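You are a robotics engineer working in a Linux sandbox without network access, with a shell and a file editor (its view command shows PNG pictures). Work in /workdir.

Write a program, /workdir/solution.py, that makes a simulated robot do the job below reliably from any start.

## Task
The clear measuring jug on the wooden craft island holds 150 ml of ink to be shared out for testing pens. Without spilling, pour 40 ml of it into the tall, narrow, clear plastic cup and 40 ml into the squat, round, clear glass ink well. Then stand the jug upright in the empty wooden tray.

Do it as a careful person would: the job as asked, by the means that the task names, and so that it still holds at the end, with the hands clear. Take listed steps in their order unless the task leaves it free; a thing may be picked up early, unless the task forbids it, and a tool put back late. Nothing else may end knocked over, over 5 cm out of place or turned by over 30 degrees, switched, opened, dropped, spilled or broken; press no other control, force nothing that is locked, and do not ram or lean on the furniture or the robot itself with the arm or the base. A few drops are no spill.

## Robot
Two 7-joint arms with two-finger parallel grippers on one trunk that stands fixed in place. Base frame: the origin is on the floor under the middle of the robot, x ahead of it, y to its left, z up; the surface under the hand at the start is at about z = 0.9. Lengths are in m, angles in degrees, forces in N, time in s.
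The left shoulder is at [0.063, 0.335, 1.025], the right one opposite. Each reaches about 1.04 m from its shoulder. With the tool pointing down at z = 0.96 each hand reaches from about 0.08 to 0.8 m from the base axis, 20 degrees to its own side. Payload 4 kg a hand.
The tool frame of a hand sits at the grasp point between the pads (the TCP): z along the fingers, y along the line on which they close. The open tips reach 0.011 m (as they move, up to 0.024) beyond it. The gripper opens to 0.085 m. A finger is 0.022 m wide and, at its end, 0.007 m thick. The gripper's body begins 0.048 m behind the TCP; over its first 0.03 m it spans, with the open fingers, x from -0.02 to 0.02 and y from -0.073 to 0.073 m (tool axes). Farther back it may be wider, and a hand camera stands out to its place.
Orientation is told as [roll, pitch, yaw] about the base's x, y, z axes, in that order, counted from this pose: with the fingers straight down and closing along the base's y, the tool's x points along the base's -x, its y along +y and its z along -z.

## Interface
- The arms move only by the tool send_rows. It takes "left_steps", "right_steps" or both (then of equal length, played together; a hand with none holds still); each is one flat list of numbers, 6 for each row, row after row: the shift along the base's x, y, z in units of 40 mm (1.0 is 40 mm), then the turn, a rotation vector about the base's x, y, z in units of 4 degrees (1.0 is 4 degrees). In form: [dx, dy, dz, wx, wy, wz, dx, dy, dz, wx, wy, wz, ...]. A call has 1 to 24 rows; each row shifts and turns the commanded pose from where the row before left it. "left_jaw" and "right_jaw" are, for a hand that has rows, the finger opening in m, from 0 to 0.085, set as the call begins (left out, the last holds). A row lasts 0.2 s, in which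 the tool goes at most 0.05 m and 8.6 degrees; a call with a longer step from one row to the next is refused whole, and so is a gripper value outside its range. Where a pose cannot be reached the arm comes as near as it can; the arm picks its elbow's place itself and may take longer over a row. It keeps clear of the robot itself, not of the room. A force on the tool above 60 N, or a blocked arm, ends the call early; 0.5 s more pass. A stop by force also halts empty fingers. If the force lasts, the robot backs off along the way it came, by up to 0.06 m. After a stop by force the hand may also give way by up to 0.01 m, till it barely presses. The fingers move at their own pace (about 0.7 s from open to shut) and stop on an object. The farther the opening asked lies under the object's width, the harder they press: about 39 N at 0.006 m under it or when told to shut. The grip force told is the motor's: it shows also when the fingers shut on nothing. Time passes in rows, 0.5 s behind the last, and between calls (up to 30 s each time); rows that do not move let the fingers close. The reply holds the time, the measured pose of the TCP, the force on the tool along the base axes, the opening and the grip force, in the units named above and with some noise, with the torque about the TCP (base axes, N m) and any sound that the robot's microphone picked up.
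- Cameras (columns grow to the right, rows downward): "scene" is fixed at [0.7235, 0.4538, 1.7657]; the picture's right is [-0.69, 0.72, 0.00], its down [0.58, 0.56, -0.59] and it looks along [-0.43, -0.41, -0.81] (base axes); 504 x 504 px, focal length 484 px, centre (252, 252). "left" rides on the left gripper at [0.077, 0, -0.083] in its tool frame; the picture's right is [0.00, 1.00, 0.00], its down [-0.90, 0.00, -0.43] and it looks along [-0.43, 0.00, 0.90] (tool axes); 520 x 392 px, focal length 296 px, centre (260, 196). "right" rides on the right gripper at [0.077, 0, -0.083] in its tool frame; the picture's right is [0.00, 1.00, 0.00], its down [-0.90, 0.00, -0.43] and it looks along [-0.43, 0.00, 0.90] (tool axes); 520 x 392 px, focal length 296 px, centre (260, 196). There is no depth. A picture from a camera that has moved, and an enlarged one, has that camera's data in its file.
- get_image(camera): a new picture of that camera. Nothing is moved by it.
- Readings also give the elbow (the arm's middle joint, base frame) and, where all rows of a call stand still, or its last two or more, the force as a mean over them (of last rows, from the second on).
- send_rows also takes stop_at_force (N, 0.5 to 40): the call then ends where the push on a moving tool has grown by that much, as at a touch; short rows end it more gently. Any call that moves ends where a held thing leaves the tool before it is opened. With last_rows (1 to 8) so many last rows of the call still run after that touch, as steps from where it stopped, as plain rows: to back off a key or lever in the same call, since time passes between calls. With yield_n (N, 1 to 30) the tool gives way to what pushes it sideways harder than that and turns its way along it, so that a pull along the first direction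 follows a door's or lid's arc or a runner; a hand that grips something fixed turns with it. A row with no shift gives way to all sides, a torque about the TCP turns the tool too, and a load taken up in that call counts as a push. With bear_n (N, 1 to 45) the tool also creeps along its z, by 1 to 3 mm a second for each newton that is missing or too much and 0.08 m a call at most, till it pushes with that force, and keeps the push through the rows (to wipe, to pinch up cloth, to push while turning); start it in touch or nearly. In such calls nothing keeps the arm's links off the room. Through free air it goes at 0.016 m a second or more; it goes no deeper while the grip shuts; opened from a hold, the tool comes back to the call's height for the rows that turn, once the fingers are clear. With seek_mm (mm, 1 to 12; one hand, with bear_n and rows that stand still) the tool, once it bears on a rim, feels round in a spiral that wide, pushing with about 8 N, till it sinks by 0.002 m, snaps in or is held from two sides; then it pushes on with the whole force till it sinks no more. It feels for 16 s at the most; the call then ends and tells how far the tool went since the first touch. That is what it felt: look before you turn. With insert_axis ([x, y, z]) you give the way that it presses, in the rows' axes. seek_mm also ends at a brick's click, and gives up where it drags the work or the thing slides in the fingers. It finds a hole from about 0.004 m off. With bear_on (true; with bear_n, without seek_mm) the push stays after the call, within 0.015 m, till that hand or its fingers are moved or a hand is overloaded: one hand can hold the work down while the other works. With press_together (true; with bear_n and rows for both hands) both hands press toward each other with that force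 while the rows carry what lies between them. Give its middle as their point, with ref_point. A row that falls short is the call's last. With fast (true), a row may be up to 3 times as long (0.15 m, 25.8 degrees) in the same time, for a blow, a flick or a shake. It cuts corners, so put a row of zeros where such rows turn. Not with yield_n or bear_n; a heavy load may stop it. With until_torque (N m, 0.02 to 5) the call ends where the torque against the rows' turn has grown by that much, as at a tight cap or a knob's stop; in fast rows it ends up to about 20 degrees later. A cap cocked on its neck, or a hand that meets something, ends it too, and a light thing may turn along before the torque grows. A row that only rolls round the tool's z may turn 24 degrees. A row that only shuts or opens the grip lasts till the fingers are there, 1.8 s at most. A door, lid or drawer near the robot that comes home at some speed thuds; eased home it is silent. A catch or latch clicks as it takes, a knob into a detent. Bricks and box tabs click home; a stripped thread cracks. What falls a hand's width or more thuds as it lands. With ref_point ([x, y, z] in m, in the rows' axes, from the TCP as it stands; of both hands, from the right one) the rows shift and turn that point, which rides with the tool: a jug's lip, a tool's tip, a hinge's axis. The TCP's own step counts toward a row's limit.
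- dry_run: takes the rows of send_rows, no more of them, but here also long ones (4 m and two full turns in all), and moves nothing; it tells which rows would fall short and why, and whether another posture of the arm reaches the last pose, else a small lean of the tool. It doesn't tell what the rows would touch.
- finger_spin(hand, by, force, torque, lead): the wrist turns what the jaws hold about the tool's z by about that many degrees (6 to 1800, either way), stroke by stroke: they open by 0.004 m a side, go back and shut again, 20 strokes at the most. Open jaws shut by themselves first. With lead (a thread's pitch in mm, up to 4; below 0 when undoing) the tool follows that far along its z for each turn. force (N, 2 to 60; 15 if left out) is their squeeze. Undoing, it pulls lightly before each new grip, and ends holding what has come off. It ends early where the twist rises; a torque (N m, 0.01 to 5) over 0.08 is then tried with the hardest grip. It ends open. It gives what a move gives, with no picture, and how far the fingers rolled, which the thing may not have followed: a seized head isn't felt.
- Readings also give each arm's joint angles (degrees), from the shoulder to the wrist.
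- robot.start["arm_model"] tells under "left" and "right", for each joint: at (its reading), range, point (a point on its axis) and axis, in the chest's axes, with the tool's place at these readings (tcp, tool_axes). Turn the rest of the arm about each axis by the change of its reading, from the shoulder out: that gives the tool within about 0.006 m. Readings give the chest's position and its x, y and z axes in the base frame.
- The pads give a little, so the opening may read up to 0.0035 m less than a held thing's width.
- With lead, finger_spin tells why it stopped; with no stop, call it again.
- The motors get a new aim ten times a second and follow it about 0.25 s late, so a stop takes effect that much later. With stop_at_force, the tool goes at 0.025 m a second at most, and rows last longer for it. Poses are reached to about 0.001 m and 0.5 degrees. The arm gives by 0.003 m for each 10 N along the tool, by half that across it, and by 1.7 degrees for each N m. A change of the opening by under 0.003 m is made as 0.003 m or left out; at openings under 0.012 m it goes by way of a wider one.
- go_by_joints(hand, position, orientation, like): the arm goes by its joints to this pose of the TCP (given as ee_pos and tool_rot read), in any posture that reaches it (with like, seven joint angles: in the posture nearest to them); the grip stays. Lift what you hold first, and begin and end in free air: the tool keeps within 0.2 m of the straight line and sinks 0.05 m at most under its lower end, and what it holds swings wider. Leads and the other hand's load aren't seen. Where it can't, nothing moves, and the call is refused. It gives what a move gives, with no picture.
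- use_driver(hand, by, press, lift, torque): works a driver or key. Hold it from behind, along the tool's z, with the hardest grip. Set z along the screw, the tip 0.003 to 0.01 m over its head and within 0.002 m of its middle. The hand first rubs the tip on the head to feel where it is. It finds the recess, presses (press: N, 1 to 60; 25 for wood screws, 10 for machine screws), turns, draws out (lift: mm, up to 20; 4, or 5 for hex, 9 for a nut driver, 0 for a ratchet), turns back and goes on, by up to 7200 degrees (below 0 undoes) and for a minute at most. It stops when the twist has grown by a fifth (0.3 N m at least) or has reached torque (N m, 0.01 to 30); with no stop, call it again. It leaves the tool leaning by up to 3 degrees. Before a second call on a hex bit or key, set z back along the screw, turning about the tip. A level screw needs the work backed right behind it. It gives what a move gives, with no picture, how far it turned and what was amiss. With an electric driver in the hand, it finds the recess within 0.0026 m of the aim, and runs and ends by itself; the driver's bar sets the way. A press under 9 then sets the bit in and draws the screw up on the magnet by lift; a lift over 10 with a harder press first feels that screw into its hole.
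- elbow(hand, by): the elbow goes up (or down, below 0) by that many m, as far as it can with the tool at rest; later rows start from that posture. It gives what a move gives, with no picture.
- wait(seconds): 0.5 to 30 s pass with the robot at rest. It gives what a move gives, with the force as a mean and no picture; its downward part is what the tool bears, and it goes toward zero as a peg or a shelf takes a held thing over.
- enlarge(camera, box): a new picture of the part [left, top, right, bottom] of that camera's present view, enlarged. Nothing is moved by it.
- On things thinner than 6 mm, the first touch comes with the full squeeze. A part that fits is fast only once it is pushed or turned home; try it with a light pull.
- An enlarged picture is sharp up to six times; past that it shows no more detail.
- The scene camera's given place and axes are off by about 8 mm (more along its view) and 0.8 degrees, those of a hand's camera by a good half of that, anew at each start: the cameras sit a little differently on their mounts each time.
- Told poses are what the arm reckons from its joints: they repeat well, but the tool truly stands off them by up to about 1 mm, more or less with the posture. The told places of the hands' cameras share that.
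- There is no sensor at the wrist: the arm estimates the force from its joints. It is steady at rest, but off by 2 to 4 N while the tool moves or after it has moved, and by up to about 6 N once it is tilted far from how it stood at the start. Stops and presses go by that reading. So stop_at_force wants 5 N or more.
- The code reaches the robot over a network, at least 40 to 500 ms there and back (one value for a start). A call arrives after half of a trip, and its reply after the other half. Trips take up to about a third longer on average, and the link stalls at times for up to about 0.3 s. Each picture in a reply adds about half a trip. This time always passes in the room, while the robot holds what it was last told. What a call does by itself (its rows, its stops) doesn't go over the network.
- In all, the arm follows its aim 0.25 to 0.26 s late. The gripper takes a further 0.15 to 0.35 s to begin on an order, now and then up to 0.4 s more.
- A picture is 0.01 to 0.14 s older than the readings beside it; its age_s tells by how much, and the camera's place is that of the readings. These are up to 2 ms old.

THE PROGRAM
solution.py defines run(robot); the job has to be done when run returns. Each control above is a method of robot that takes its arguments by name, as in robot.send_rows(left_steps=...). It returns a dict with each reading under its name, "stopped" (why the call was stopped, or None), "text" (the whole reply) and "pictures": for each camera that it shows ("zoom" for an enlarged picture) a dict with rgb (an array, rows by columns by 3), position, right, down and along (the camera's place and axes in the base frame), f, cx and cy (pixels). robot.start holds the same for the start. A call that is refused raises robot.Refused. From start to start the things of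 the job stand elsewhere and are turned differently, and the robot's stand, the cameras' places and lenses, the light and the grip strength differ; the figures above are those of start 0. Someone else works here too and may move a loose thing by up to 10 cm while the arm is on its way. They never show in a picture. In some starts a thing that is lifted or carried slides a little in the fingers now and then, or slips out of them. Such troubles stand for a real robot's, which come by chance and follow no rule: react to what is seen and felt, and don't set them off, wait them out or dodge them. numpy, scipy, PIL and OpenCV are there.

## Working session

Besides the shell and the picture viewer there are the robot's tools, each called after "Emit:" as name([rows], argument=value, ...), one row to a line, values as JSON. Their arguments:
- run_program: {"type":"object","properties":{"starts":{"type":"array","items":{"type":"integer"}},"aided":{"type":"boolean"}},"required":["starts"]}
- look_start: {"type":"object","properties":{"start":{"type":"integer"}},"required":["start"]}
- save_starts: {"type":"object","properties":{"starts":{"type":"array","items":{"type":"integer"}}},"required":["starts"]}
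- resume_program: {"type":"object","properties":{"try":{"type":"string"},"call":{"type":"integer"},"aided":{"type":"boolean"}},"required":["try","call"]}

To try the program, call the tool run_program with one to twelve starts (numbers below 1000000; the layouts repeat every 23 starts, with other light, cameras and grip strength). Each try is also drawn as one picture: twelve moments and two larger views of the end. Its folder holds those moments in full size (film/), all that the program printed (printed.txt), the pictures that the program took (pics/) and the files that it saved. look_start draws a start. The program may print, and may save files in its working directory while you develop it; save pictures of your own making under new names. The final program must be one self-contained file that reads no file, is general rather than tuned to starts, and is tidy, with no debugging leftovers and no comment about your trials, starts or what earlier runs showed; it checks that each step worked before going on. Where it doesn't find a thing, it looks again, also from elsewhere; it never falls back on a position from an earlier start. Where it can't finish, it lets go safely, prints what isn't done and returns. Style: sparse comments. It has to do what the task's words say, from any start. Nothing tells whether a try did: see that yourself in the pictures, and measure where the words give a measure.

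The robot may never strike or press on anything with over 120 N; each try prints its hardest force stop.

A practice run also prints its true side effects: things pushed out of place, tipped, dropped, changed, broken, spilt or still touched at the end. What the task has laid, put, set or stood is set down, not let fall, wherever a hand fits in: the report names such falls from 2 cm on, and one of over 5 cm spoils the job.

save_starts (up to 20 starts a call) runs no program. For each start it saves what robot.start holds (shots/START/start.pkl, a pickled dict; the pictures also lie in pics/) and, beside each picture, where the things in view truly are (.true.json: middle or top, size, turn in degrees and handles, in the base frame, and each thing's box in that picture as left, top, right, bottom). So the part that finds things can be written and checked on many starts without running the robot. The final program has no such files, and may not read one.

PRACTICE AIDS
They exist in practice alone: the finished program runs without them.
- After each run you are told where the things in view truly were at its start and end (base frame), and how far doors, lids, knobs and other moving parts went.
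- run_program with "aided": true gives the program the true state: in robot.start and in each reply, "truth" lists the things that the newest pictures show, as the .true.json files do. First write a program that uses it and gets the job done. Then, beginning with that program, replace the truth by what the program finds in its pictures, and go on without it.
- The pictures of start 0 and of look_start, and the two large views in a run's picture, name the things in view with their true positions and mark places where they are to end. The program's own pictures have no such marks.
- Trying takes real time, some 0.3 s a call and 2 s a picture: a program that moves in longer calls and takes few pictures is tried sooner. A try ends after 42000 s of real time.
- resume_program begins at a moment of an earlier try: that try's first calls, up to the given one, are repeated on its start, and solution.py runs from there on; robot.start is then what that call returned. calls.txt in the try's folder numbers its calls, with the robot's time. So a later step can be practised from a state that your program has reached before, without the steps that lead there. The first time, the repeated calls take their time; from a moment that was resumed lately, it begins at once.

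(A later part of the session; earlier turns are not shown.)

```bash
cd /workdir && cat src/d_*.py src/e_*.py src/f_*.py src/g_*.py
```

```text
# ---------------------------------------------------------------- moving

OTHER = {"left": "right", "right": "left"}
SIDE = {"left": 1, "right": -1}


def camera_pose(eye, target, down):
    """Tool poses that put the hand's camera at eye, aimed at target."""
    along = unit(target - eye)
    right = unit(np.cross(down, along))
    R = np.stack([right, np.cross(along, right), along], -1) @ CAMERA_AXES.T
    return eye - R @ CAMERA_AT, R


class Body:
    """The robot, with the bookkeeping that its calls need."""

    def __init__(self, robot):
        self.robot = robot
        self.state = robot.start
        self.arms = {hand: Arm(robot.start, hand) for hand in OTHER}
        self.aim = {hand: self.pose(hand) for hand in OTHER}
        self.loads = {}  # hand: the balls that cover what it holds, in the tool's frame
        self.trails = {hand: [] for hand in OTHER}  # the postures that each arm has swung through
        self.random = np.random.default_rng(0)

    def pose(self, hand):
        turn = Rotation.from_euler("xyz", self.state[hand + "_tool_rot"], degrees=True)
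        return np.array(self.state[hand + "_ee_pos"]), turn.as_matrix() @ TOOL_ZERO

    def joints(self, hand):
        return rad(self.state[hand + "_joint angles"])

    def solid(self, hand, q=None):
        """Middles and radii of the balls that cover an arm and its load, now or in the given postures."""
        q = self.joints(hand) if q is None else q
        balls, radii = self.arms[hand].balls(q), ARM_RADII
        if hand in self.loads:
            p, R, _, _ = self.arms[hand].forward(q)
            balls = np.concatenate([balls, p[..., None, :] + self.loads[hand] @ transpose(R)], -2)
            radii = np.r_[radii, JUG_RADII]
        return balls.reshape(-1, 3), np.resize(radii, balls.size // 3)

    def rows(self, hand, poses, **options):
        """One row for each pose; gives the reason if the motion was stopped."""
        steps, (p0, R0) = [], self.aim[hand]
        for p, R in poses:
            steps.append(np.r_[(p - p0) / 0.04, turn_of(R @ R0.T) / rad(4)])
            p0, R0 = p, R
        for k in range(0, len(steps), 24):
            self.state = self.robot.send_rows(**{hand + "_steps": np.ravel(steps[k:k + 24]).tolist()}, **options)
            if self.state["stopped"] or "out of reach" in self.state["text"]:
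                self.aim[hand] = self.pose(hand)
                return self.state["stopped"] or "out of reach"
        self.aim[hand] = (p0, R0)
        return None

    def line(self, hand, p, R=None, step=0.02, **options):
        p0, R0 = self.aim[hand]
        turn = np.zeros(3) if R is None else turn_of(R @ R0.T)
        count = int(1.5 * max(np.linalg.norm(p - p0) / step, np.linalg.norm(turn) / rad(7))) + 1
        return self.rows(hand, [(p0 + (p - p0) * t, Rotation.from_rotvec(turn * t).as_matrix() @ R0)
                                for t in eased(count)], **options)

    def jaw(self, hand, opening):
        self.rows(hand, [self.aim[hand]], **{hand + "_jaw": opening})
        return self.state[hand + "_grip_width"]

    def gap(self, hand, q, posts):
        balls = self.arms[hand].balls(q)
        return np.minimum(room_gap(balls, posts),
                          ball_gap(balls, ARM_RADII, *self.solid(OTHER[hand])) - 0.02)

    def route(self, hand, goal, posts):
        """Postures that lead to goal, straight or by one stop, clear of everything; None if there are none."""
        arm, now = self.arms[hand], self.joints(hand)
        need = min(0.03, self.gap(hand, np.array([now, goal]), posts).min() - 0.003)

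        def clear(a, b):
            count = int(np.abs(b - a).max() / 0.1) + 2
            return self.gap(hand, np.linspace(a, b, count), posts).min(0) > need

        if clear(now, goal):
            return [goal]
        share = self.random.uniform(0.1, 0.9, (90, 1))
        stops = now + (goal - now) * share + self.random.normal(size=(90, 7)) * [.4, .3, .3, .3, .4, .4, 0] - [0, .2, 0, 0, 0, 0, 0]
        stops = np.clip(stops, arm.low + 0.15, arm.high - 0.15)
        stops = stops[clear(np.tile(now, (90, 1)), stops) & clear(stops, np.tile(goal, (90, 1)))]
        if not len(stops):
            return None
        return [stops[np.argmin(np.abs(stops - now).max(1) + np.abs(stops - goal).max(1))], goal]

    def swing(self, hand, goal, posts):
        """Go to a posture by the joints; tells whether the arm got there."""
        for q in self.route(hand, goal, posts) or []:
            p, R, _, _ = self.arms[hand].forward(q)
            angles = Rotation.from_matrix(R @ TOOL_ZERO).as_euler("xyz", degrees=True)
            self.trails[hand].append(self.joints(hand))
            try:
                self.state = self.robot.go_by_joints(hand=hand, position=p.tolist(), orientation=angles.tolist(),
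                                                     like=np.degrees(q).tolist())
            except self.robot.Refused:
                return False
            self.aim[hand] = self.pose(hand) if self.state["stopped"] else (p, R)
            if self.state["stopped"]:
                return False
        return np.linalg.norm(self.pose(hand)[0] - self.arms[hand].forward(goal)[0]) < 0.005

    def reach(self, hand, p, R, cost, posts, avoid):
        """Swing to the cheapest of the poses that can be reached clear of the posts and of avoid."""
        arm = self.arms[hand]
        which, q = arm.postures(p, R, also=self.joints(hand))
        good = (self.gap(hand, q, posts) > 0.02) & (arm.slack(q) > rad(4))
        order = np.argsort(cost[which] + 0.3 * np.abs(q - self.joints(hand)).max(1))
        free = (k for k in order[good[order]] if avoid is None or ball_gap(arm.balls(q[k]), ARM_RADII, *avoid) > 0.03)
        return any(self.swing(hand, q[k], posts) for k in islice(free, 10))

    def aim_camera(self, hand, target, bearings, heights, ranges, posts, avoid=None):
        """Put the hand's camera where it looks at target; earlier choices in each list are preferred."""
        choices = bearings, heights, ranges, rad([0, 50, -50])
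        ranks = np.array(np.meshgrid(*[range(len(c)) for c in choices])).reshape(4, -1)
        bearing, height, distance, roll = (np.asarray(c)[r][:, None] for c, r in zip(choices, ranks))
        level = heading(bearing[:, 0])
        eye = target + distance * (level * np.cos(height) + UP * np.sin(height))
        down = (UP * np.cos(height) - level * np.sin(height)) * np.cos(roll) + np.cross(UP, level) * np.sin(roll)
        return self.reach(hand, *camera_pose(eye, target, down), [0.12, 0.4, 0.3, 0.3] @ ranks, posts, avoid)

    def stow(self, hand, posts, avoid=None):
        """Hold the hand high, on its own side; if the way there is barred, go back the way it came."""
        arm, trail = self.arms[hand], self.trails[hand]
        for back in [None] + trail[:-7:-1]:
            if back is not None and not self.swing(hand, back, posts):
                continue
            for bearing in rad([20, 45, 70]):
                q = np.array([arm.axes[0, 2] * SIDE[hand] * bearing, -0.05, 0, 1.2, 0, 1.85, self.joints(hand)[6]])
                if (avoid is None or ball_gap(arm.balls(q), ARM_RADII, *avoid) > 0.05) and self.swing(hand, q, posts):
                    trail.clear()
                    return True
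        return False


# ---------------------------------------------------------------- cameras

class View:
    """One picture from a hand's camera; mount is that camera's error, shared by all its pictures."""

    def __init__(self, picture, mount):
        self.rgb, self.mount = picture["rgb"], mount
        self.f, self.centre = picture["f"], np.array([picture["cx"], picture["cy"]]) - 0.5
        self.told_eye = np.array(picture["position"])
        self.told_axes = Rotation.from_matrix(np.c_[picture["right"], picture["down"], picture["along"]]).as_matrix()
        self.log = np.log(self.rgb.astype(np.float32) + 12)

    @property
    def eye(self):
        return self.told_eye + self.told_axes @ self.mount[:3]

    @property
    def axes(self):
        return self.told_axes @ cv2.Rodrigues(self.mount[3:])[0]

    def project(self, points):
        d = (points - self.eye) @ self.axes
        return self.centre + self.f * d[..., :2] / np.maximum(d[..., 2:], 0.01)

    def back(self, pixels, z):
        ray = np.concatenate([(pixels - self.centre) / self.f, np.ones_like(pixels[..., :1])], -1) @ self.axes.T
        return self.eye + ray * (z - self.eye[2]) / ray[..., 2:]

    def scale(self, point):
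        """Pixels to the metre at a point."""
        return self.f / max((point - self.eye) @ self.axes[:, 2], 0.01)

    def shows(self, pixels, margin=2):
        """Whether the pixels are in the picture and clear of the open fingers."""
        x, y = np.moveaxis((pixels - self.centre) / self.f, -1, 0)
        inside = (pixels > margin) & (pixels < np.array(self.rgb.shape[1::-1]) - 1 - margin)
        return inside.all(-1) & ((y < 0.13) | (np.abs(x) < 0.27))


def sample(image, pixels):
    pixels = np.asarray(pixels, np.float32)
    flat = pixels.reshape(-1, pixels.shape[-2], 2)
    values = cv2.remap(image, flat, None, cv2.INTER_LINEAR, borderMode=cv2.BORDER_REPLICATE)
    return values.reshape(pixels.shape[:-1] + image.shape[2:])


def blur(image, sigma):
    return cv2.GaussianBlur(image, (0, 0), sigma)


def grid(xs, ys, z=TABLE):
    return np.stack(np.broadcast_arrays(xs[:, None], ys[None, :], z), -1)


def grain_matches(a, b, search):
    """Cells of one flattened picture of the table and the cells of another that show the same grain."""
    (image_a, seen_a), (image_b, seen_b) = a, b
    half, pairs = 15, []
    reach = half + search
    for i, j in np.argwhere((seen_a & seen_b)[::16, ::16]) * 16:
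        if min(i, j, image_a.shape[0] - 1 - i, image_a.shape[1] - 1 - j) < reach:
            continue
        score = cv2.matchTemplate(image_b[i - reach:i + reach + 1, j - reach:j + reach + 1],
                                  image_a[i - half:i + half + 1, j - half:j + half + 1], cv2.TM_CCOEFF_NORMED)
        _, best, _, (x, y) = cv2.minMaxLoc(score)
        if best < 0.75 or not (0 < x < 2 * search and 0 < y < 2 * search):
            continue
        c = score[y - 1:y + 2, x - 1:x + 2]
        mixed = (c[2, 2] + c[0, 0] - c[2, 0] - c[0, 2]) / 4
        curve = np.array([[c[2, 1] + c[0, 1] - 2 * best, mixed], [mixed, c[1, 2] + c[1, 0] - 2 * best]])
        if np.linalg.eigvalsh(curve)[1] < -0.01:
            nudge = -np.linalg.solve(curve, [c[2, 1] - c[0, 1], c[1, 2] - c[1, 0]]) / 2
            pairs.append([[i, j], np.array([i + y, j + x]) - search + np.clip(nudge, -1, 1)])
    return np.array(pairs, float)


def calibrate(views, mounts):
    """Correct the mounts until all views agree on the table's grain; gives the disagreement left."""
    cell, corner = 0.0015, np.array([0.2, -0.55])
    table = grid(corner[0] + cell * np.arange(440), corner[1] + cell * np.arange(760))
    spread = np.tile([0.004, 0.004, 0.008, 0.008, 0.008, 0.008], len(mounts))

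    def flatten(view):
        pixels, grey = view.project(table), view.log.mean(2)
        flat = sample(grey, pixels)
        seen = view.shows(pixels) & (flat > np.log(55)) & (unit(view.eye - table)[..., 2] > 0.4)
        return blur(flat, 0.9) - blur(flat, 4), ndimage.minimum_filter(seen, 33)

    def misfit(x):
        for mount, values in zip(mounts, (x * spread).reshape(-1, 6)):
            mount[:] = values
        gaps = [(a.back(in_a, TABLE) - b.back(in_b, TABLE))[:, :2].ravel() for a, b, in_a, in_b in matches]
        return np.concatenate(gaps + [x * 0.0005]) / 0.0005

    for search in (16, 5, 3):
        flats, matches = [flatten(view) for view in views], []
        for i, a in enumerate(views):
            for j, b in enumerate(views[:i]):
                pairs = grain_matches(flats[i], flats[j], search)
                if len(pairs) > 3:
                    points = np.dstack([corner + cell * pairs, np.full(pairs.shape[:2], TABLE)])
                    matches.append((a, b, a.project(points[:, 0]), b.project(points[:, 1])))
        if sum(len(match[2]) for match in matches) < 60:
            return np.inf
        fit = least_squares(misfit, np.concatenate(mounts) / spread, loss="soft_l1" if search > 5 else "cauchy")
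        left = np.median(np.abs(misfit(fit.x))) * 0.0005
    return left


# ---------------------------------------------------------------- fitting shapes to pictures
# A cue turns colour profiles (place on the outline, outward step, log RGB) into evidence of at most 1.

TINT = np.float32([-0.78, 1.0, -0.25])  # cancels the grain; clear things come out higher than wood


def inkiness(log):
    """About 0.3 on the ink, 0 on grey and blue, below 0 on wood."""
    return (log[..., 0] + log[..., 2]) / 2 - log[..., 1]


def slope(profiles, order=1):
    along = ndimage.uniform_filter1d(profiles, 3, axis=0)
    return ndimage.gaussian_filter1d(along, 2, axis=1, order=order) * 5 ** order


def soft(x, scale):
    return x / (np.abs(x) + scale)


def tint_cue(profiles):
    tint, shade = -slope(profiles @ TINT), -slope(profiles[..., 0])
    return soft(tint, 0.025) * np.exp(-(tint / 0.17) ** 2 - ((shade + 0.12) / 0.3) ** 2)


def veil_cue(profiles):
    """Like tint_cue, but before a dark ground a clear wall shows as a light veil."""
    shade = profiles.mean(-1)
    dark = np.clip((4.25 - ndimage.uniform_filter1d(shade, 9, axis=1)) / 0.3, 0, 1)
    return tint_cue(profiles) * (1 - dark) + dark * soft(-slope(shade), 0.15)


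def ink_cue(profiles):
    glint = np.clip((profiles.min(-1) - 4.9) / 0.3, 0, 1)
    inky = np.clip(inkiness(profiles), -0.2, 0.3) - 0.15 * profiles[..., 1]
    return soft(-slope(inky * (1 - glint) - 0.45 * glint), 0.2)


def red_cue(profiles):
    return soft(-slope(inkiness(profiles), 2), 0.15)


def band_cue(profiles):
    return soft(-slope(profiles.mean(-1), 2), 0.3)


def line_cue(profiles):
    strength = soft(np.abs(slope(profiles.mean(-1), 2)), 0.15)
    strength = ndimage.gaussian_filter1d(strength, 1.5, axis=1)
    return 2 * (strength - ndimage.uniform_filter1d(strength, 25, axis=1))


def trace(view, corners, lines):
    """Places along a shape's lines, or along its outline if it has none: (from, to, share, outward)."""
    pixels = view.project(corners)
    if lines is None:
        hull = cv2.convexHull(pixels.astype(np.float32), returnPoints=False)[:, 0]
        lines = np.c_[hull, np.roll(hull, -1)]
    span = pixels[lines[:, 1]] - pixels[lines[:, 0]]
    length = np.linalg.norm(span, axis=1) + 1e-9
    ends = np.cumsum(length)
    at = np.linspace(0, ends[-1], int(np.clip(ends[-1] / 2, 8, 200)), endpoint=False)
    k = np.searchsorted(ends, at, side="right")
    share = (1 - (ends[k] - at) / length[k])[:, None]
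    return lines[k, 0], lines[k, 1], share, span[k, ::-1] * [1, -1] / length[k, None]


def evidence(view, part, values, spread, fineness):
    """A cue's strength across a part's outline, and how far each value shifts that outline."""
    shape, lines, cue = part
    corners = shape(values)
    a, b, share, outward = trace(view, corners, lines)

    def places(corners):
        pixels = view.project(corners)
        return pixels[a] * (1 - share) + pixels[b] * share

    here = places(corners)
    step = max(0.5, fineness * view.scale(corners.mean(0)) / 2)
    shifts = np.stack([((places(shape(values + 0.05 * nudge)) - here) * outward).sum(1) / (0.05 * step)
                       for nudge in np.diag(spread)], 1)
    reach = int(min(3 * np.linalg.norm(shifts, axis=1).max(), 70)) + 14
    pixels = here[:, None] + outward[:, None] * step * np.arange(-reach, reach + 1)[:, None]
    strength = cue(sample(view.log, pixels)) * view.shows(pixels)
    seen = view.shows(here) & ((corners[a] - view.eye) @ view.axes[:, 2] > 0.03)
    return strength[seen], shifts[seen], max(seen.mean(), min(seen.sum() / 80, 1)) * (seen.sum() > 5)


def fit(parts, views, guess, spread, finenesses, prior=0.0, start=None):
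    """The values near guess at which the parts (shape, lines, cue) match the views best, and the match."""
    random = np.random.default_rng(0)
    guess, spread = np.asarray(guess, float), np.asarray(spread, float)
    values, width, match = guess if start is None else start, spread, 0.0
    for fineness in finenesses:
        found = [evidence(view, part[:3], values, width, fineness) for view in views for part in parts if len(part) < 4 or view in part[3]]
        found = [item for item in found if item[2] > 0.25]
        if not found:
            return guess, 0.0
        middle, cover = np.zeros(len(guess)), np.eye(len(guess))
        for _ in range(6 + len(guess)):
            tries = np.vstack([middle, random.multivariate_normal(middle, cover, 15 * len(guess) ** 2)])
            scores = 0
            for strength, shifts, weight in found:
                at = np.clip(tries @ shifts.T + strength.shape[1] // 2, 0, strength.shape[1] - 1.001)
                rows, low = np.arange(len(strength)), at.astype(int)
                scores = scores + weight * (strength[rows, low] * (low + 1 - at) + strength[rows, low + 1] * (at - low)).mean(1)
            scores = scores / (sum(item[2] for item in found) + 0.3 * len(parts))
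            scores -= prior * (((values + tries * width - guess) / spread) ** 2).sum(1)
            best = tries[np.argsort(-scores)[:len(tries) // 10]]
            cover = 0.3 * cover + 0.7 * (best - middle).T @ (best - middle) / len(best)
            middle, match = best.mean(0), scores.max()
        values, width = values + middle * width, width * 0.4
    return values, match


# ---------------------------------------------------------------- the jug and its ink

CIRCLE = heading(np.arange(48) * np.pi / 24)
SQUARE = np.array([[1, 1, 0], [-1, 1, 0], [-1, -1, 0], [1, -1, 0]], float)
AROUND = np.arange(72) * np.pi / 36
SPOUT = np.exp(-((AROUND - np.pi) / 0.294) ** 2)[:, None]
FLOOR, BORE, TAPER = 0.0035, 0.0474, 0.072


def loop(count):
    return np.c_[np.arange(count), np.roll(np.arange(count), -1)]


def handle_piece(*sections):
    """Corners of an oval tube; a section is (x, z, slant, size)."""
    a, b, _ = CIRCLE[::3].T
    return np.vstack([[x, 0, z] + size * np.c_[0.0052 * a * np.cos(slant), 0.011 * b, 0.0052 * a * np.sin(slant)]
                      for x, z, slant, size in sections])


def scale_marks():
    heights = np.repeat([0.021, 0.037, 0.0524, 0.0674, 0.0815, 0.0954, 0.1086, 0.1215], 2)[:, None]
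    corners = heading(rad(np.tile([249, 258, 249, 266], 4))) * (0.0512 + 0.0608 * heights) + UP * heights
    return corners, np.arange(16).reshape(8, 2), red_cue


JUG_LINES = [
    (heading(AROUND) * (0.0586 + 0.0124 * SPOUT) + UP * (0.1448 - 0.001 * SPOUT), loop(72), line_cue),
    (handle_piece((0.093, 0.0305, 0, 0.5), (0.093, 0.0355, 0, 1), (0.0958, 0.118, 0, 1)), None, line_cue),
    (handle_piece((0.058, 0.1347, 1.57, 1), (0.079, 0.1347, 1.57, 1), (0.091, 0.13, 0.79, 1), (0.0958, 0.118, 0, 1)),
     None, line_cue),
    scale_marks()]


def amount_under(tilt, level):
    """How much the tilted jug holds up to a level, counted from its origin."""
    z = np.linspace(FLOOR, 0.145, 142, endpoint=False) + 0.0005
    tilt, level, radius = np.asarray(tilt)[..., None], np.asarray(level)[..., None], BORE + TAPER * z
    c = np.clip((z * np.cos(tilt) - level) / (radius * np.maximum(np.sin(tilt), 0.01)), -1, 1)
    return 1000 * (radius ** 2 * (np.arccos(c) - c * np.sqrt(1 - c * c))).sum(-1)


def ink_in_jug(up, amount):
    """Corners of the ink in the jug's frame, in which up is the vertical."""
    slant, levels = max(np.hypot(up[0], up[1]), 1e-6), np.linspace(-0.05, 0.04, 46)
    level = np.interp(amount, amount_under(np.arcsin(slant), levels), levels)
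    arc = np.linspace(-1, 1, 32) * np.arccos(np.clip((FLOOR * up[2] - level) / (slant * BORE), -1, 1))
    z = (level + slant * BORE * np.cos(arc)) / (up[2] - slant * TAPER * np.cos(arc))
    z = np.r_[np.clip(z, FLOOR, 0.145), np.full(32, FLOOR)][:, None]
    return np.tile(heading(arc + np.arctan2(-up[1], -up[0])), (2, 1)) * (BORE + TAPER * z) + UP * z


def slid(grasp, values):
    """The hold after the jug has shifted, rolled and pitched about the TCP and turned about its axis."""
    back, turn = Rotation.from_rotvec([-values[3], -values[4], 0]).as_matrix(), spin(UP, -values[5])
    return Hold(turn @ (grasp.p - back @ values[:3]), turn @ back @ grasp.R)


def measure_slide(views, grasp, tool, slide, amount):
    """How far the jug has slid since the grasp and what it holds, from the holder's view and any other."""
    def shape(corners):
        def posed(values):
            hold = slid(grasp, values)
            axes = tool[1] @ hold.R.T
            inside = ink_in_jug(axes[2], values[6])[corners] if isinstance(corners, slice) else corners
            return tool[0] + (inside - hold.p) @ axes.T
        return posed

    rim, bar, yoke, marks = [(shape(corners), lines, cue) for corners, lines, cue in JUG_LINES]
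    parts = [rim, rim, bar, yoke, (*marks, views[1:]), (shape(slice(32)), None, ink_cue), (shape(slice(64)), None, ink_cue)]
    guess, spread = np.r_[np.zeros(6), amount], [0.001, 0.0008, 0.006, 0.06, 0.04, 0.015, 12]
    starts = [np.r_[slide, amount], guess, guess + [0, 0, -0.008, 0, -0.04, 0, 0]]
    values, match = max((fit(parts, views, guess, spread, (0.004, 0.002, 0.001, 0.0006), 0.002, start) for start in starts),
                        key=lambda item: item[1])
    return values[:6], values[6], match


def dose_tilts(top):
    """The jug's tilt row by row: up to top, a moment there, and back."""
    return READY_TILT + (top - READY_TILT) * np.r_[eased(10), 1, 1, 1 - eased(7)]


class Doser:
    """Chooses how far to tip the jug, and learns from each dose how high the ink must stand over the lip to run."""

    tops = rad(np.arange(64, 83, 0.05))
    heads = np.arange(0.002, 0.018, 0.0001)

    def __init__(self):
        tilts = rad(np.arange(50, 84))
        rooms = amount_under(tilts, LIP[0] * np.sin(tilts) + LIP[2] * np.cos(tilts) + self.heads[:, None])
        swings = np.transpose([np.interp(np.arange(5, 16, 0.25), range(19), dose_tilts(top)) for top in self.tops])
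        self.rooms = np.stack([np.interp(swings, tilts, room) for room in rooms], 1)
        self.belief = np.exp(-0.5 * ((self.heads - 0.01) / 0.001) ** 2)

    def flows(self, amount):
        """What leaves the jug for each head and each top: the lip acts as a weir."""
        left = amount
        for room in self.rooms:
            left = left - 0.011 * np.maximum(left - room, 0) ** 1.5
        return amount - left

    def doubt(self, spread):
        self.belief = ndimage.gaussian_filter1d(self.belief, spread / 0.0001, mode="constant")

    def choose(self, amount, missing):
        """The dose that should make up what is missing, or less while it might overshoot."""
        share = np.cumsum(self.belief) / self.belief.sum()
        most, likely = self.flows(amount)[np.searchsorted(share, [0.1, 0.5])]
        return self.tops[max(np.count_nonzero((most <= missing + 4) & (likely <= min(missing, 23))) - 1, 0)]

    def learn(self, amount, top, poured):
        flows = self.flows(amount)[:, np.searchsorted(self.tops, top)]
        self.belief = self.belief / self.belief.sum() * (1 + ((flows - poured) / 3) ** 2) ** -4
        self.doubt(0.0003)
```

```bash
cd /workdir && cat src/h_*.py
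```

```text
# ---------------------------------------------------------------- finding the things

CELL = 0.004
REGION = grid(np.arange(0.16, 0.82, CELL), np.arange(-0.54, 0.54, CELL))


def placed(points, values):
    return points @ spin(UP, values[2]).T + [values[0], values[1], TABLE]


def seen_from_all(views, look, heights):
    """The mean of look(view) over each upright line of REGION."""
    total, count = 0, 1.0
    for view in views:
        image = look(view).astype(np.float32)
        for height in heights:
            pixels = view.project(REGION + height * UP)
            shown = view.shows(pixels)
            total, count = total + sample(image, pixels) * shown, count + shown
    return (total / count).astype(np.float32)


def stands_out(score, inside, around):
    return cv2.filter2D(score, -1, (inside / inside.sum() - around / around.sum()).astype(np.float32))


def peaks(score, allowed, count):
    top = (score == ndimage.maximum_filter(score, 7)) & allowed & (score > 0)
    return REGION[top][np.argsort(-score[top])[:count], :2]


def clear_look(view):
    """High where a pixel is wood seen through something clear."""
    log = blur(view.log, 1.2)
    size = max(2, int(0.009 * view.f / (view.eye[2] - TABLE)))
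    small = ndimage.median_filter(log[::size, ::size], (15, 15, 1))
    change = log - cv2.resize(small, None, fx=size, fy=size)[:log.shape[0], :log.shape[1]]
    likely = (np.abs(change[..., 0] + 0.15) < 0.35) & (change @ TINT < 0.16) & (log[..., 0] > log[..., 2] + 0.1)
    return np.where(likely, np.clip(change @ TINT / 0.04, -0.5, 1), -0.2)


def inky_look(view):
    return np.clip((inkiness(blur(view.log, 1)) - 0.05) / 0.15, 0, 1)


def warmth(view):
    """About 1 on wood, 0 on white and grey, below 0 on blue."""
    rgb = cv2.medianBlur(view.rgb, 9) + np.float32(12)
    ratio = np.log(rgb[..., 0] / rgb[..., 2])
    return ratio / max(np.percentile(ratio, 70), 0.3)


def pale_look(view):
    warm = warmth(view)
    return (warm < 0.55) & (ndimage.minimum_filter(warm, 15) > -0.35) & (view.rgb.mean(2) > 60)


def clutter(views, known):
    """Posts over the pale things that stand up from the table."""
    tall = ndimage.binary_opening(seen_from_all(views, pale_look, [0.02, 0.05, 0.08]) > 0.55, iterations=4)
    tall &= (post_gap(REGION, known) > 0.025) & (REGION[..., 0] > 0.25)
    return [(x, y, 0.045, TABLE + 0.17) for x, y, _ in REGION[::8, ::8][tall[::8, ::8]]]


def plain_look(view):
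    """High on wood that has no grain."""
    grey, log = view.log.mean(2), blur(view.log, 2)
    rough = blur(np.abs(blur(grey, 1) - blur(grey, 3.5)), 2.5)
    return np.where(log[..., 0] - log[..., 2] > 0.2, np.clip(1.5 - rough / 0.008, -1, 1), -0.5)


class Thing:
    """Something on the table; values are its x, y and yaw, base is the height of what it stands on.

    A search must reach the match least, a check at close range the match sure."""

    values, base, doubts = None, 0.0, 0

    @property
    def place(self):
        return np.r_[self.values[:2], TABLE + self.base]

    def match(self, parts, views, guess, spread, finenesses, prior=0.0):
        parts = [(lambda values, corners=corners: placed(corners + self.base * UP, values), lines, cue)
                 for corners, lines, cue in parts]
        return fit(parts, views, guess, spread, finenesses, prior)

    def best(self, parts, views, guesses, spread):
        found = [self.match(parts, views, guess, spread, (0.003, 0.0015)) for guess in guesses]
        if not found:
            return None, 0.0
        return self.match(parts, views, max(found, key=lambda item: item[1])[0], np.multiply(spread, 0.5), (0.0015, 0.0008))

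    def search(self, views, allowed):
        """The best place for the thing among the allowed cells of REGION, and its match."""
        return self.best(self.outline, views, self.guesses(views, allowed), self.spread)

    def check(self, views):
        return self.match(self.details, views, self.values, [0.002, 0.002, 0.06], (0.0012, 0.0006), 0.003)


class Jug(Thing):
    name, least, sure, spread = "jug", 0.25, 0.1, (0.005, 0.005, 0.01)
    details = JUG_LINES + [(corners, None, tint_cue) for corners, _, _ in JUG_LINES[1:3]]
    amount = 150.0

    @property
    def outline(self):
        return [(ink_in_jug(UP, self.amount), None, ink_cue)]

    def guesses(self, views, allowed):
        distance = np.hypot(*np.mgrid[-18:19, -18:19]) * CELL
        score = stands_out(seen_from_all(views, inky_look, [0.015]), distance < 0.046, np.abs(distance - 0.064) < 0.008)
        return [[*place, 0] for place in peaks(score - 0.2, allowed, 3)]

    def face(self, views):
        """The jug's values with the handle's true direction, and the match."""
        guesses = [[*self.values[:2], yaw] for yaw in rad(np.arange(0, 360, 15))]
        return self.best(self.details, views, guesses, (0.004, 0.004, 0.1))

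    def posts(self):
        top = self.place[2] + 0.145
        return [(*self.place[:2], 0.072, top), (*placed(np.array([0.09, 0, 0]), self.values)[:2], 0.015, top)]


class Vessel(Thing):
    sure, spread = 0.135, (0.005, 0.005, 0.4)
    lip_gap, hover = 0.009, CARRY_HEIGHT
    amount = 0.0

    def guesses(self, views, allowed):
        score = seen_from_all(views, clear_look, self.height * np.array([0.15, 0.5, 0.85]))
        return [[*place, yaw] for place in peaks(blur(score, 2.2) - blur(score, 9), allowed, 5) for yaw in self.yaws]

    def posts(self):
        return [(*self.place[:2], 0.03, TABLE + self.height)]

    @property
    def outline(self):
        return [(np.vstack([self.section * self.foot, self.section * self.rim + self.height * UP]), None, veil_cue)]

    @property
    def details(self):
        outside = self.outline[0][0]
        inside = self.ink([0, 0, 0, self.height - self.floor]) - TABLE * UP
        rim = (outside + inside)[len(self.section):] / 2
        return [*self.outline, (outside, None, line_cue), (inside, None, veil_cue), (rim, loop(len(rim)), line_cue)]

    def ink(self, values):
        """Corners of the ink in the vessel; values are x, y, yaw and the ink's depth."""
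        return placed(np.vstack([self.section * (self.bore + self.taper * depth) + UP * (self.floor + depth)
                                 for depth in (0, values[3])]), values)

    def read(self, view):
        """The amount of ink in the vessel, the vessel's values and the match."""
        parts, spread = [(self.ink, None, ink_cue)], np.array([0.0015, 0.0015, 0.04, 0.003])
        found = [fit(parts, [view], [*self.values, depth], spread, (0.002, 0.001), prior=0.005)
                 for depth in np.arange(0.003, self.height - 0.008, 0.006)]
        values, match = fit(parts, [view], max(found, key=lambda item: item[1])[0], spread / 3, (0.0008, 0.0005))
        depth = max(values[3], 0)
        return 1e6 * self.area * (self.bore + self.taper * depth / 2) ** 2 * depth, values[:3], match

    def visit(self, arm, yaw, posts):
        """The jug's states while it pours at each yaw, and how near they come to other things."""
        states = pouring(self, yaw[:, None], np.r_[READY_TILT, rad([62, 72, self.last_tilt]), READY_TILT])
        return states, (0.035 - jug_gap(states, [post for post in posts if post not in self.posts()]).min(1)) / 0.025


class Cup(Vessel):
    name, least, yaws = "cup", 0.24, (0, 0.8)
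    height, foot, rim, set_back, last_tilt = 0.085, 0.0196, 0.0196, 0.011, 76
    section, area, floor, bore, taper = SQUARE, 4, 0.003, 0.0175, 0


class Well(Vessel):
    name, least, yaws = "ink well", 0.3, (0,)
    height, foot, rim, set_back, last_tilt = 0.045, 0.026, 0.0296, 0.016, 80
    section, area, floor, bore, taper = CIRCLE, np.pi, 0.0035, 0.023, 0.085


class Tray(Thing):
    name, least, sure, spread = "tray", 0.3, 0.25, (0.007, 0.007, 0.06)
    hover, floor, half = 0.055, 0.011, np.array([0.13, 0.1, 0])
    outline = details = [(SQUARE * (half - [0.005, 0.005, 0]) + 0.034 * UP, loop(4), band_cue)]

    def guesses(self, views, allowed):
        plain, yaws, scores = seen_from_all(views, plain_look, [self.floor]), rad(np.arange(0, 180, 4)), []
        for yaw in yaws:
            cells = np.abs(grid(*[np.arange(-48, 49) * CELL] * 2, 0) @ spin(UP, yaw))
            out = (cells - self.half)[..., :2].max(-1)
            scores.append(stands_out(plain, out < -0.022, np.abs(out - 0.008) < 0.02))
        scores = np.array(scores) * allowed
        k, i, j = np.unravel_index(scores.argmax(), scores.shape)
        return [[*REGION[i, j, :2], yaws[k]]] if scores.max() > 0.4 else []

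    def posts(self):
        spots = grid(np.linspace(-0.1, 0.1, 5), np.linspace(-0.07, 0.07, 4), 0).reshape(-1, 3)
        return [(x, y, 0.04, TABLE + 0.035) for x, y, _ in placed(spots, self.values)]

    def visit(self, arm, yaw, posts):
        """The jug standing in the tray at each yaw: in the middle, or nearer the arm if that is far."""
        axes, home = spin(UP, self.values[2]), (arm.points[1] - self.place) * [1, 1, 0]
        want = axes.T @ unit(home) * max(np.linalg.norm(home) - 0.58, 0)
        handle, room = 0.09 * heading(yaw - self.values[2]), self.half + [-0.022, -0.022, 1]
        foot = np.clip(want - 0.25 * handle, -room - np.minimum(-0.053, handle - 0.015), room - np.maximum(0.053, handle + 0.015))
        states = standing(self.place + foot @ axes.T + self.floor * UP, yaw)[:, None]
        return states, (0.035 - jug_gap(states, [post for post in posts if post not in self.posts()]).min(1)) / 0.025


class Spot(Thing):
    """A free place on the table where the jug can be put down and taken anew."""

    name, hover, floor = "free spot", 0.055, 0.0

    def __init__(self, place):
        self.values = np.r_[place[:2], 0]

    def visit(self, arm, yaw, posts):
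        states = standing(self.place, yaw)[:, None]
        return states, (0.035 - jug_gap(states, posts).min(1)) / 0.025
```

```bash
cd /workdir && cat src/i_*.py
```

```text
# ---------------------------------------------------------------- the job

SHARE = 40.0
UNKNOWN = [(0.55, y, 0.27, TABLE + 0.17) for y in (-0.45, -0.15, 0.15, 0.45)]  # the table before it has been seen
SURVEY = [(45, 62, 0.4, 0.06), (100, 48, 0.5, 0.04), (170, 58, 0.46, 0.12)]  # bearing, height, range, aim to the side


    """Things are not as planned; the step is planned anew."""


class Job:
    def __init__(self, robot):
        self.robot, self.body = robot, Body(robot)
        self.mounts = {hand: np.zeros(6) for hand in OTHER}
        self.jug, self.cup, self.well, self.tray = self.things = Jug(), Cup(), Well(), Tray()
        self.goals = [self.cup, self.well, self.tray]
        self.clutter = UNKNOWN
        self.doser = Doser()
        self.hand = self.hold = self.state = None  # who holds the jug, how, and where it is
        self.grasped = self.slide = None  # the hold as it was taken, and how far the jug has slid since
        self.gauged = False

    def standing(self, but=()):
        """The things known to stand on the table."""
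        return [t for t in self.things if t.values is not None and t not in but and not (t is self.jug and self.hand)]

    def posts(self, but=()):
        return self.clutter + [post for thing in self.standing(but) for post in thing.posts()]

    # ------------------------------------------------------------ looking

    def look(self, hand):
        return View(self.robot.get_image(camera=hand)["pictures"][hand], self.mounts[hand])

    def zoom(self, hand, view, point, reach):
        """The part of the hand's present view that lies within reach of a point, enlarged."""
        size = np.array(view.rgb.shape[1::-1])
        half = np.clip(reach * view.scale(point) / size[1], 0.09, 0.5) * size
        middle = np.clip(view.project(point), half, size - half)
        reply = self.robot.enlarge(camera=hand, box=np.r_[middle - half, middle + half].astype(int).tolist())
        return View(reply["pictures"]["zoom"], self.mounts[hand])

    def survey(self):
        """Look the table over from several sides, true the cameras and find the things."""
        views = [View(self.robot.start["pictures"][hand], self.mounts[hand]) for hand in OTHER]
        for shift in (0, 25, -25):
            for bearing, height, distance, aside in SURVEY:
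                for hand, side in SIDE.items():
                    if self.body.aim_camera(hand, np.array([0.45, side * aside, TABLE]),
                                            side * rad(bearing + shift + np.array([0, 10, -10, 20, -20])),
                                            rad([height, height + 6]), [distance, distance - 0.05], UNKNOWN):
                        views.append(self.look(hand))
            if calibrate(views, list(self.mounts.values())) < 0.001:
                break
        else:
            raise Failed("the cameras do not agree on the table")
        self.bare = seen_from_all(views, lambda view: warmth(view) > 0.55, [0]) > 0.55
        for thing in (self.jug, self.tray, self.well, self.cup):
            if not self.pick_out(thing, views):
                self.find(thing)
        self.clutter = clutter(views, [post for thing in self.things for post in thing.posts()])

    def pick_out(self, thing, views, within=1.0):
        """Search the views for a thing, no farther than within from where it was."""
        others = self.standing(but=[thing]) if isinstance(thing, Vessel) else []
        allowed = post_gap(REGION, [post for other in others for post in other.posts()]) > 0.005
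        if thing.values is not None:
            allowed &= np.linalg.norm(REGION - thing.place, axis=2) < within
        values, match = thing.search(views, allowed)
        self.note("search", thing, values, match)
        if match <= thing.least:
            return False
        thing.values = values
        if thing is self.jug:
            self.find_handle()
        return True

    def look_around(self, target, attempt, reach=None):
        """Views of a place from several sides, other ones at each attempt; enlarged if reach is given."""
        hands = sorted((hand for hand in OTHER if hand != self.hand), key=lambda hand: -SIDE[hand] * target[1])
        views, posts = [], self.posts() + [(*target[:2], 0.2, TABLE + 0.15)]
        for k, bearing in enumerate((60, 90, 160)):
            hand = hands[k % len(hands)]
            bearings = SIDE[hand] * rad(bearing + (0, 25, -25, 45)[attempt] + np.array([0, 15, -15, 30, -30]))
            if self.body.aim_camera(hand, target, bearings, rad([55, 65, 45]), [0.38 + 0.04 * attempt, 0.5], posts):
                view = self.look(hand)
                views.append(self.zoom(hand, view, target, reach) if reach else view)
        return views

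    def find(self, thing):
        """Look for a thing from new sides: first near where it was, then all over the table."""
        for attempt in range(4):
            near = thing.values is not None and attempt < 2
            views = self.look_around(thing.place if near else np.array([0.45, 0, TABLE]), attempt)
            if views and self.pick_out(thing, views, 0.17 if near and not attempt else 1.0):
                return
        raise Failed(f"the {thing.name} was not found")

    def find_handle(self):
        views = []
        for attempt in range(4):
            views += self.look_around(self.jug.place + 0.08 * UP, attempt, 0.12)
            values, match = self.jug.face(views)
            self.note("search", self.jug, values, match)
            if match > 0.11 - 0.01 * attempt:
                self.jug.values = values
                return
        raise Failed("the jug's handle was not found")

    def confirm(self, thing, views):
        """Refine a thing's place; if it is not there any more, find it and plan anew."""
        values, match = thing.check(views)
        self.note("confirm", thing, values, match)
        before = thing.values
        if match > thing.sure and np.linalg.norm(values[:2] - before[:2]) < 0.007:
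            thing.values = values
        elif not thing.doubts or match < thing.sure * 0.6 ** thing.doubts:
            self.retire()
            self.find(thing)
            moved = np.linalg.norm(thing.values[:2] - before[:2])
            thing.doubts = thing.doubts + 1 if moved < 0.008 else 0  # found where it was: it only shows badly
            raise Again(f"the {thing.name} is {moved:.3f} m from where it was")

    def confirm_jug(self, hand):
        point = placed(np.array([0.04, 0, 0.09]), self.jug.values)
        self.confirm(self.jug, [self.zoom(hand, self.look(hand), point, 0.065)])

    def check_hold(self, view):
        """Measure how the jug sits in the fingers; if it has slid, move the hand to make up for it."""
        views = [self.look(self.hand)]
        if view is not None:
            views.append(self.zoom(OTHER[self.hand], view, jug_points(self.state, JUG_BALLS[1:2])[0], 0.1))
        first = self.slide is None
        slide, amount, match = measure_slide(views, self.grasped, self.body.pose(self.hand),
                                             np.zeros(6) if first else self.slide, self.jug.amount)
        hold = slid(self.grasped, slide)
        self.note("hold", hold, amount, match)
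        if match < 0.08:
            raise Failed("the jug cannot be made out in the fingers")
        if not self.gauged:
            self.jug.amount, self.gauged = amount, True
        turned = np.linalg.norm(turn_of(hold.R @ self.hold.R.T))
        shifted = np.linalg.norm((LIP - hold.p) @ hold.R - (LIP - self.hold.p) @ self.hold.R)
        if first or turned > rad(1.5) or shifted > 0.003:
            self.slide = slide
            self.doser.doubt(0.0005)
            self.set_hold(hold)
            self.move([self.state])
        return amount

    def note(self, *args):
        pass

    # ------------------------------------------------------------ handling the jug

    def set_hold(self, hold):
        self.hold = hold
        self.body.loads[self.hand] = (JUG_BALLS - hold.p) @ hold.R

    def forget_hold(self):
        del self.body.loads[self.hand]
        self.hand = self.hold = self.state = self.slide = None

    def jug_values(self):
        """The held jug's x, y and yaw, from the hand's measured pose."""
        p, R = self.body.pose(self.hand)
        axes = R @ self.hold.R.T
        return np.r_[(p - axes @ self.hold.p)[:2], np.arctan2(-axes[0, 1], axes[1, 1])]

    def check_grip(self, stopped):
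        """Raise Again if the jug has left the fingers, Failed if the arm was stopped."""
        hand = self.hand
        if self.body.state[hand + "_grip_width"] < 0.042 or "left the tool" in (stopped or ""):
            self.jug.values = self.jug_values()
            self.let_go()
            self.find(self.jug)
            raise Again("the jug slipped out of the fingers")
        if stopped:
            raise Failed(f"the {hand} arm was stopped: {stopped}")

    def move(self, states, step=0.012):
        """Take the jug to one state in a straight line, or through many, one to a row."""
        p, R = self.hold.tool(np.array(states))
        if len(states) == 1:
            self.check_grip(self.body.line(self.hand, p[0], R[0], step))
        else:
            self.check_grip(self.body.rows(self.hand, zip(p, R)))
        self.state = states[-1]

    def retire(self):
        """Lift the held jug clear of whatever stands on the table."""
        if self.hand and raised(self.state, CARRY_HEIGHT)[2] > self.state[2] + 0.005:
            self.move([raised(self.state, CARRY_HEIGHT)], 0.02)

    def let_go(self):
        hand = self.hand
        self.forget_hold()
        self.body.jaw(hand, 0.075)
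        self.body.line(hand, self.body.aim[hand][0] + 0.08 * UP)
        self.body.jaw(hand, 0.085)

    def make_way(self, hand, postures):
        """Get the other arm out of the way of the given postures."""
        other, sweep = OTHER[hand], self.body.solid(hand, postures)
        if ball_gap(*self.body.solid(other), *sweep) < 0.05 and not self.body.stow(other, self.posts(), sweep):
            raise Failed(f"the {other} arm could not make way")

    def legs(self, goals):
        """First legs toward the goals as (hand, leg), the best first."""
        posts = self.posts(but=[self.jug])
        if self.hand:
            arm, q = self.body.arms[self.hand], self.body.joints(self.hand)
            return [(self.hand, leg) for leg in plan(arm, q[None], self.hold[None], self.state[None], goals, posts)]
        return self.grasps(self.jug.place, self.jug.values[2], goals)

    def grasps(self, foot, yaw, goals):
        found = [(hand, leg) for hand, arm in self.body.arms.items()
                 for leg in plan_grasp(arm, foot, yaw, goals, self.posts(but=[self.jug]))]
        return sorted(found, key=lambda item: (-item[1].reach, item[1].cost))

    def spots(self):
        """Bare places between the arms, the roomiest first."""
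        room = np.minimum(post_gap(REGION, self.posts(but=[self.jug])), CELL * ndimage.distance_transform_edt(self.bare))
        inside = (REGION[..., 0] > 0.39) & (REGION[..., 0] < 0.6) & (np.abs(REGION[..., 1]) < 0.3) & (room > 0.08)
        score = np.where(inside, 1 + np.minimum(room, 0.11) - 0.2 * np.abs(REGION[..., 1]), 0)
        for _ in range(6):
            if score.max() > 0:
                place = REGION.reshape(-1, 3)[score.argmax()]
                score[np.linalg.norm(REGION - place, axis=2) < 0.06] = 0
                yield Spot(place)

    def next_leg(self):
        """The next carry: to the next goal or, if this grasp cannot get there, to a spot for a new grasp."""
        for hand, leg in self.legs(self.goals)[:1]:
            return self.goals[0], hand, leg
        best, merit = None, (0, 0)
        for spot in self.spots():
            tried = []
            for hand, leg in self.legs([spot]):
                if len(tried) < 5 and all(abs(wrap(leg.end[3] - yaw)) > 0.6 for yaw in tried):
                    tried.append(leg.end[3])
                    for _, onward in self.grasps(spot.place, leg.end[3], self.goals)[:1]:
                        if (onward.reach, -onward.cost - leg.cost) > merit:
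                            best, merit = (spot, hand, leg), (onward.reach, -onward.cost - leg.cost)
            if merit[0] == len(self.goals) and merit[1] > -2.5:
                break
        if best is None:
            raise Failed(f"no way to bring the jug to the {self.goals[0].name}")
        return best

    def grasp(self, hand, leg):
        body = self.body
        p, R = leg.hold.tool(leg.start)
        above = body.arms[hand].solve(leg.q[None], (p + 0.07 * UP)[None], R[None], 6)[0][0]
        self.make_way(hand, np.vstack([np.linspace(body.joints(hand), above, 8), leg.q]))
        if not body.swing(hand, above, self.posts()):
            body.stow(hand, self.posts())
            raise Again("the way to the jug was not free")
        self.confirm_jug(hand)
        state = standing(self.jug.place, self.jug.values[2])
        p, R = leg.hold.tool(state)
        stopped = body.line(hand, p + 0.04 * UP, R) or body.line(hand, p, stop_at_force=10)
        self.hand, self.state, self.grasped = hand, state, leg.hold
        self.set_hold(leg.hold)
        if stopped or not 0.045 < body.jaw(hand, 0) < 0.053:
            self.let_go()
            self.find(self.jug)
            raise Again("the fingers did not close on the handle")
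        self.move([state + 0.025 * LIFT], 0.007)
        self.jug.base = 0.0

    def carry(self, leg, hover):
        self.make_way(self.hand, leg.postures)
        for count in range(12, 90, 2):
            states = carry(self.body.arms[self.hand], self.hold[None], leg.start[None], leg.end[None], hover, leg.style[None], count)[0]
            p, R = self.hold.tool(np.vstack([leg.start, states]))
            if (np.linalg.norm(np.diff(p, axis=0), axis=1).max() < 0.035
                    and np.linalg.norm(turn_of(R[1:] @ transpose(R[:-1])), axis=1).max() < rad(8)):
                break
        self.move(states)

    def watch(self, leg):
        """Bring the free hand's camera to the side of where the leg ends; gives its view."""
        other, yaw = OTHER[self.hand], leg.end[3]
        target = jug_points(leg.end, np.array([[-0.04, 0, 0.1]]))[0] * [1, 1, 0] + (TABLE + 0.08) * UP
        sides = np.ravel([[angle, -angle] for angle in (90, 110, 70, 130, 52)])
        if not self.body.aim_camera(other, target, yaw + rad(sides), rad([28, 38, 48]), [0.28, 0.36], self.posts(),
                                    self.body.solid(self.hand, leg.postures[15:])):
            return None
        return self.look(other)

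    def put_down(self, end):
        """Lower the jug onto the state end until it bears there, and let go."""
        p, R = self.hold.tool(end)
        stopped = (self.body.line(self.hand, p + 0.006 * UP, R, stop_at_force=9)
                   or self.body.line(self.hand, p - 0.012 * UP, step=0.002, stop_at_force=6))
        height = self.body.pose(self.hand)[0][2] - p[2]
        self.note("touch", stopped, height)
        self.state = end + height * LIFT
        self.check_grip(None)
        if height > 0.015:
            self.retire()
            raise Again("the jug met something on its way down")
        self.jug.values = self.jug_values()
        self.let_go()

    def set_down(self, goal, leg):
        hand, view = self.hand, self.watch(leg)
        if goal is self.tray:
            self.confirm(goal, [self.look(hand)] + [view] * (view is not None))
        self.check_hold(view)
        self.put_down(goal.visit(self.body.arms[hand], leg.end[3:4], [])[0][0, 0])
        self.jug.base = goal.floor
        self.confirm_jug(hand)

    # ------------------------------------------------------------ pouring

    def fill(self, vessel, leg):
        other, yaw = OTHER[self.hand], leg.end[3]
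        view = self.watch(leg)
        if view is None:
            raise Failed(f"no place to watch the {vessel.name} from")
        middle = vessel.place + 0.5 * vessel.height * UP
        self.confirm(vessel, [self.zoom(other, view, middle, 0.06)])
        self.move([pouring(vessel, yaw, READY_TILT) + 0.025 * LIFT], 0.02)
        self.check_hold(view)
        self.move([pouring(vessel, yaw, READY_TILT)])
        self.confirm(vessel, [self.zoom(other, view, middle, 0.06)])
        self.doser.doubt(0.0004)
        for _ in range(8):
            self.check_hold(view)
            top = self.doser.choose(self.jug.amount, SHARE - vessel.amount)
            self.move(pouring(vessel, yaw, dose_tilts(top)))
            self.robot.wait(seconds=1)
            amount, values, match = vessel.read(self.zoom(other, view, middle, 0.06))
            self.note("dose", vessel, top, amount, values, match)
            poured = max(amount - vessel.amount, 0) if match > 0.17 else 0
            self.doser.learn(self.jug.amount, top, poured)
            self.jug.amount -= poured
            vessel.amount += poured
            if vessel.amount > SHARE - 2.5:
                return
        raise Failed(f"the {vessel.name} holds {vessel.amount:.0f} ml")

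    # ------------------------------------------------------------ the whole

    def step(self):
        goal, hand, leg = self.next_leg()
        self.note("leg", goal, hand, leg)
        if not self.hand:
            self.grasp(hand, leg)
            return
        self.carry(leg, goal.hover)
        if isinstance(goal, Vessel):
            self.fill(goal, leg)
        else:
            self.set_down(goal, leg)
        if goal is self.goals[0]:
            self.goals.pop(0)

    def work(self):
        self.survey()
        for _ in range(24):
            try:
                self.step()
            except Again as news:
                print(f"{news}; planning anew")
            if not self.goals:
                for hand in OTHER:
                    self.body.stow(hand, self.posts())
                return
        raise Failed("too many setbacks")


def run(robot):
    Job(robot).work()
```

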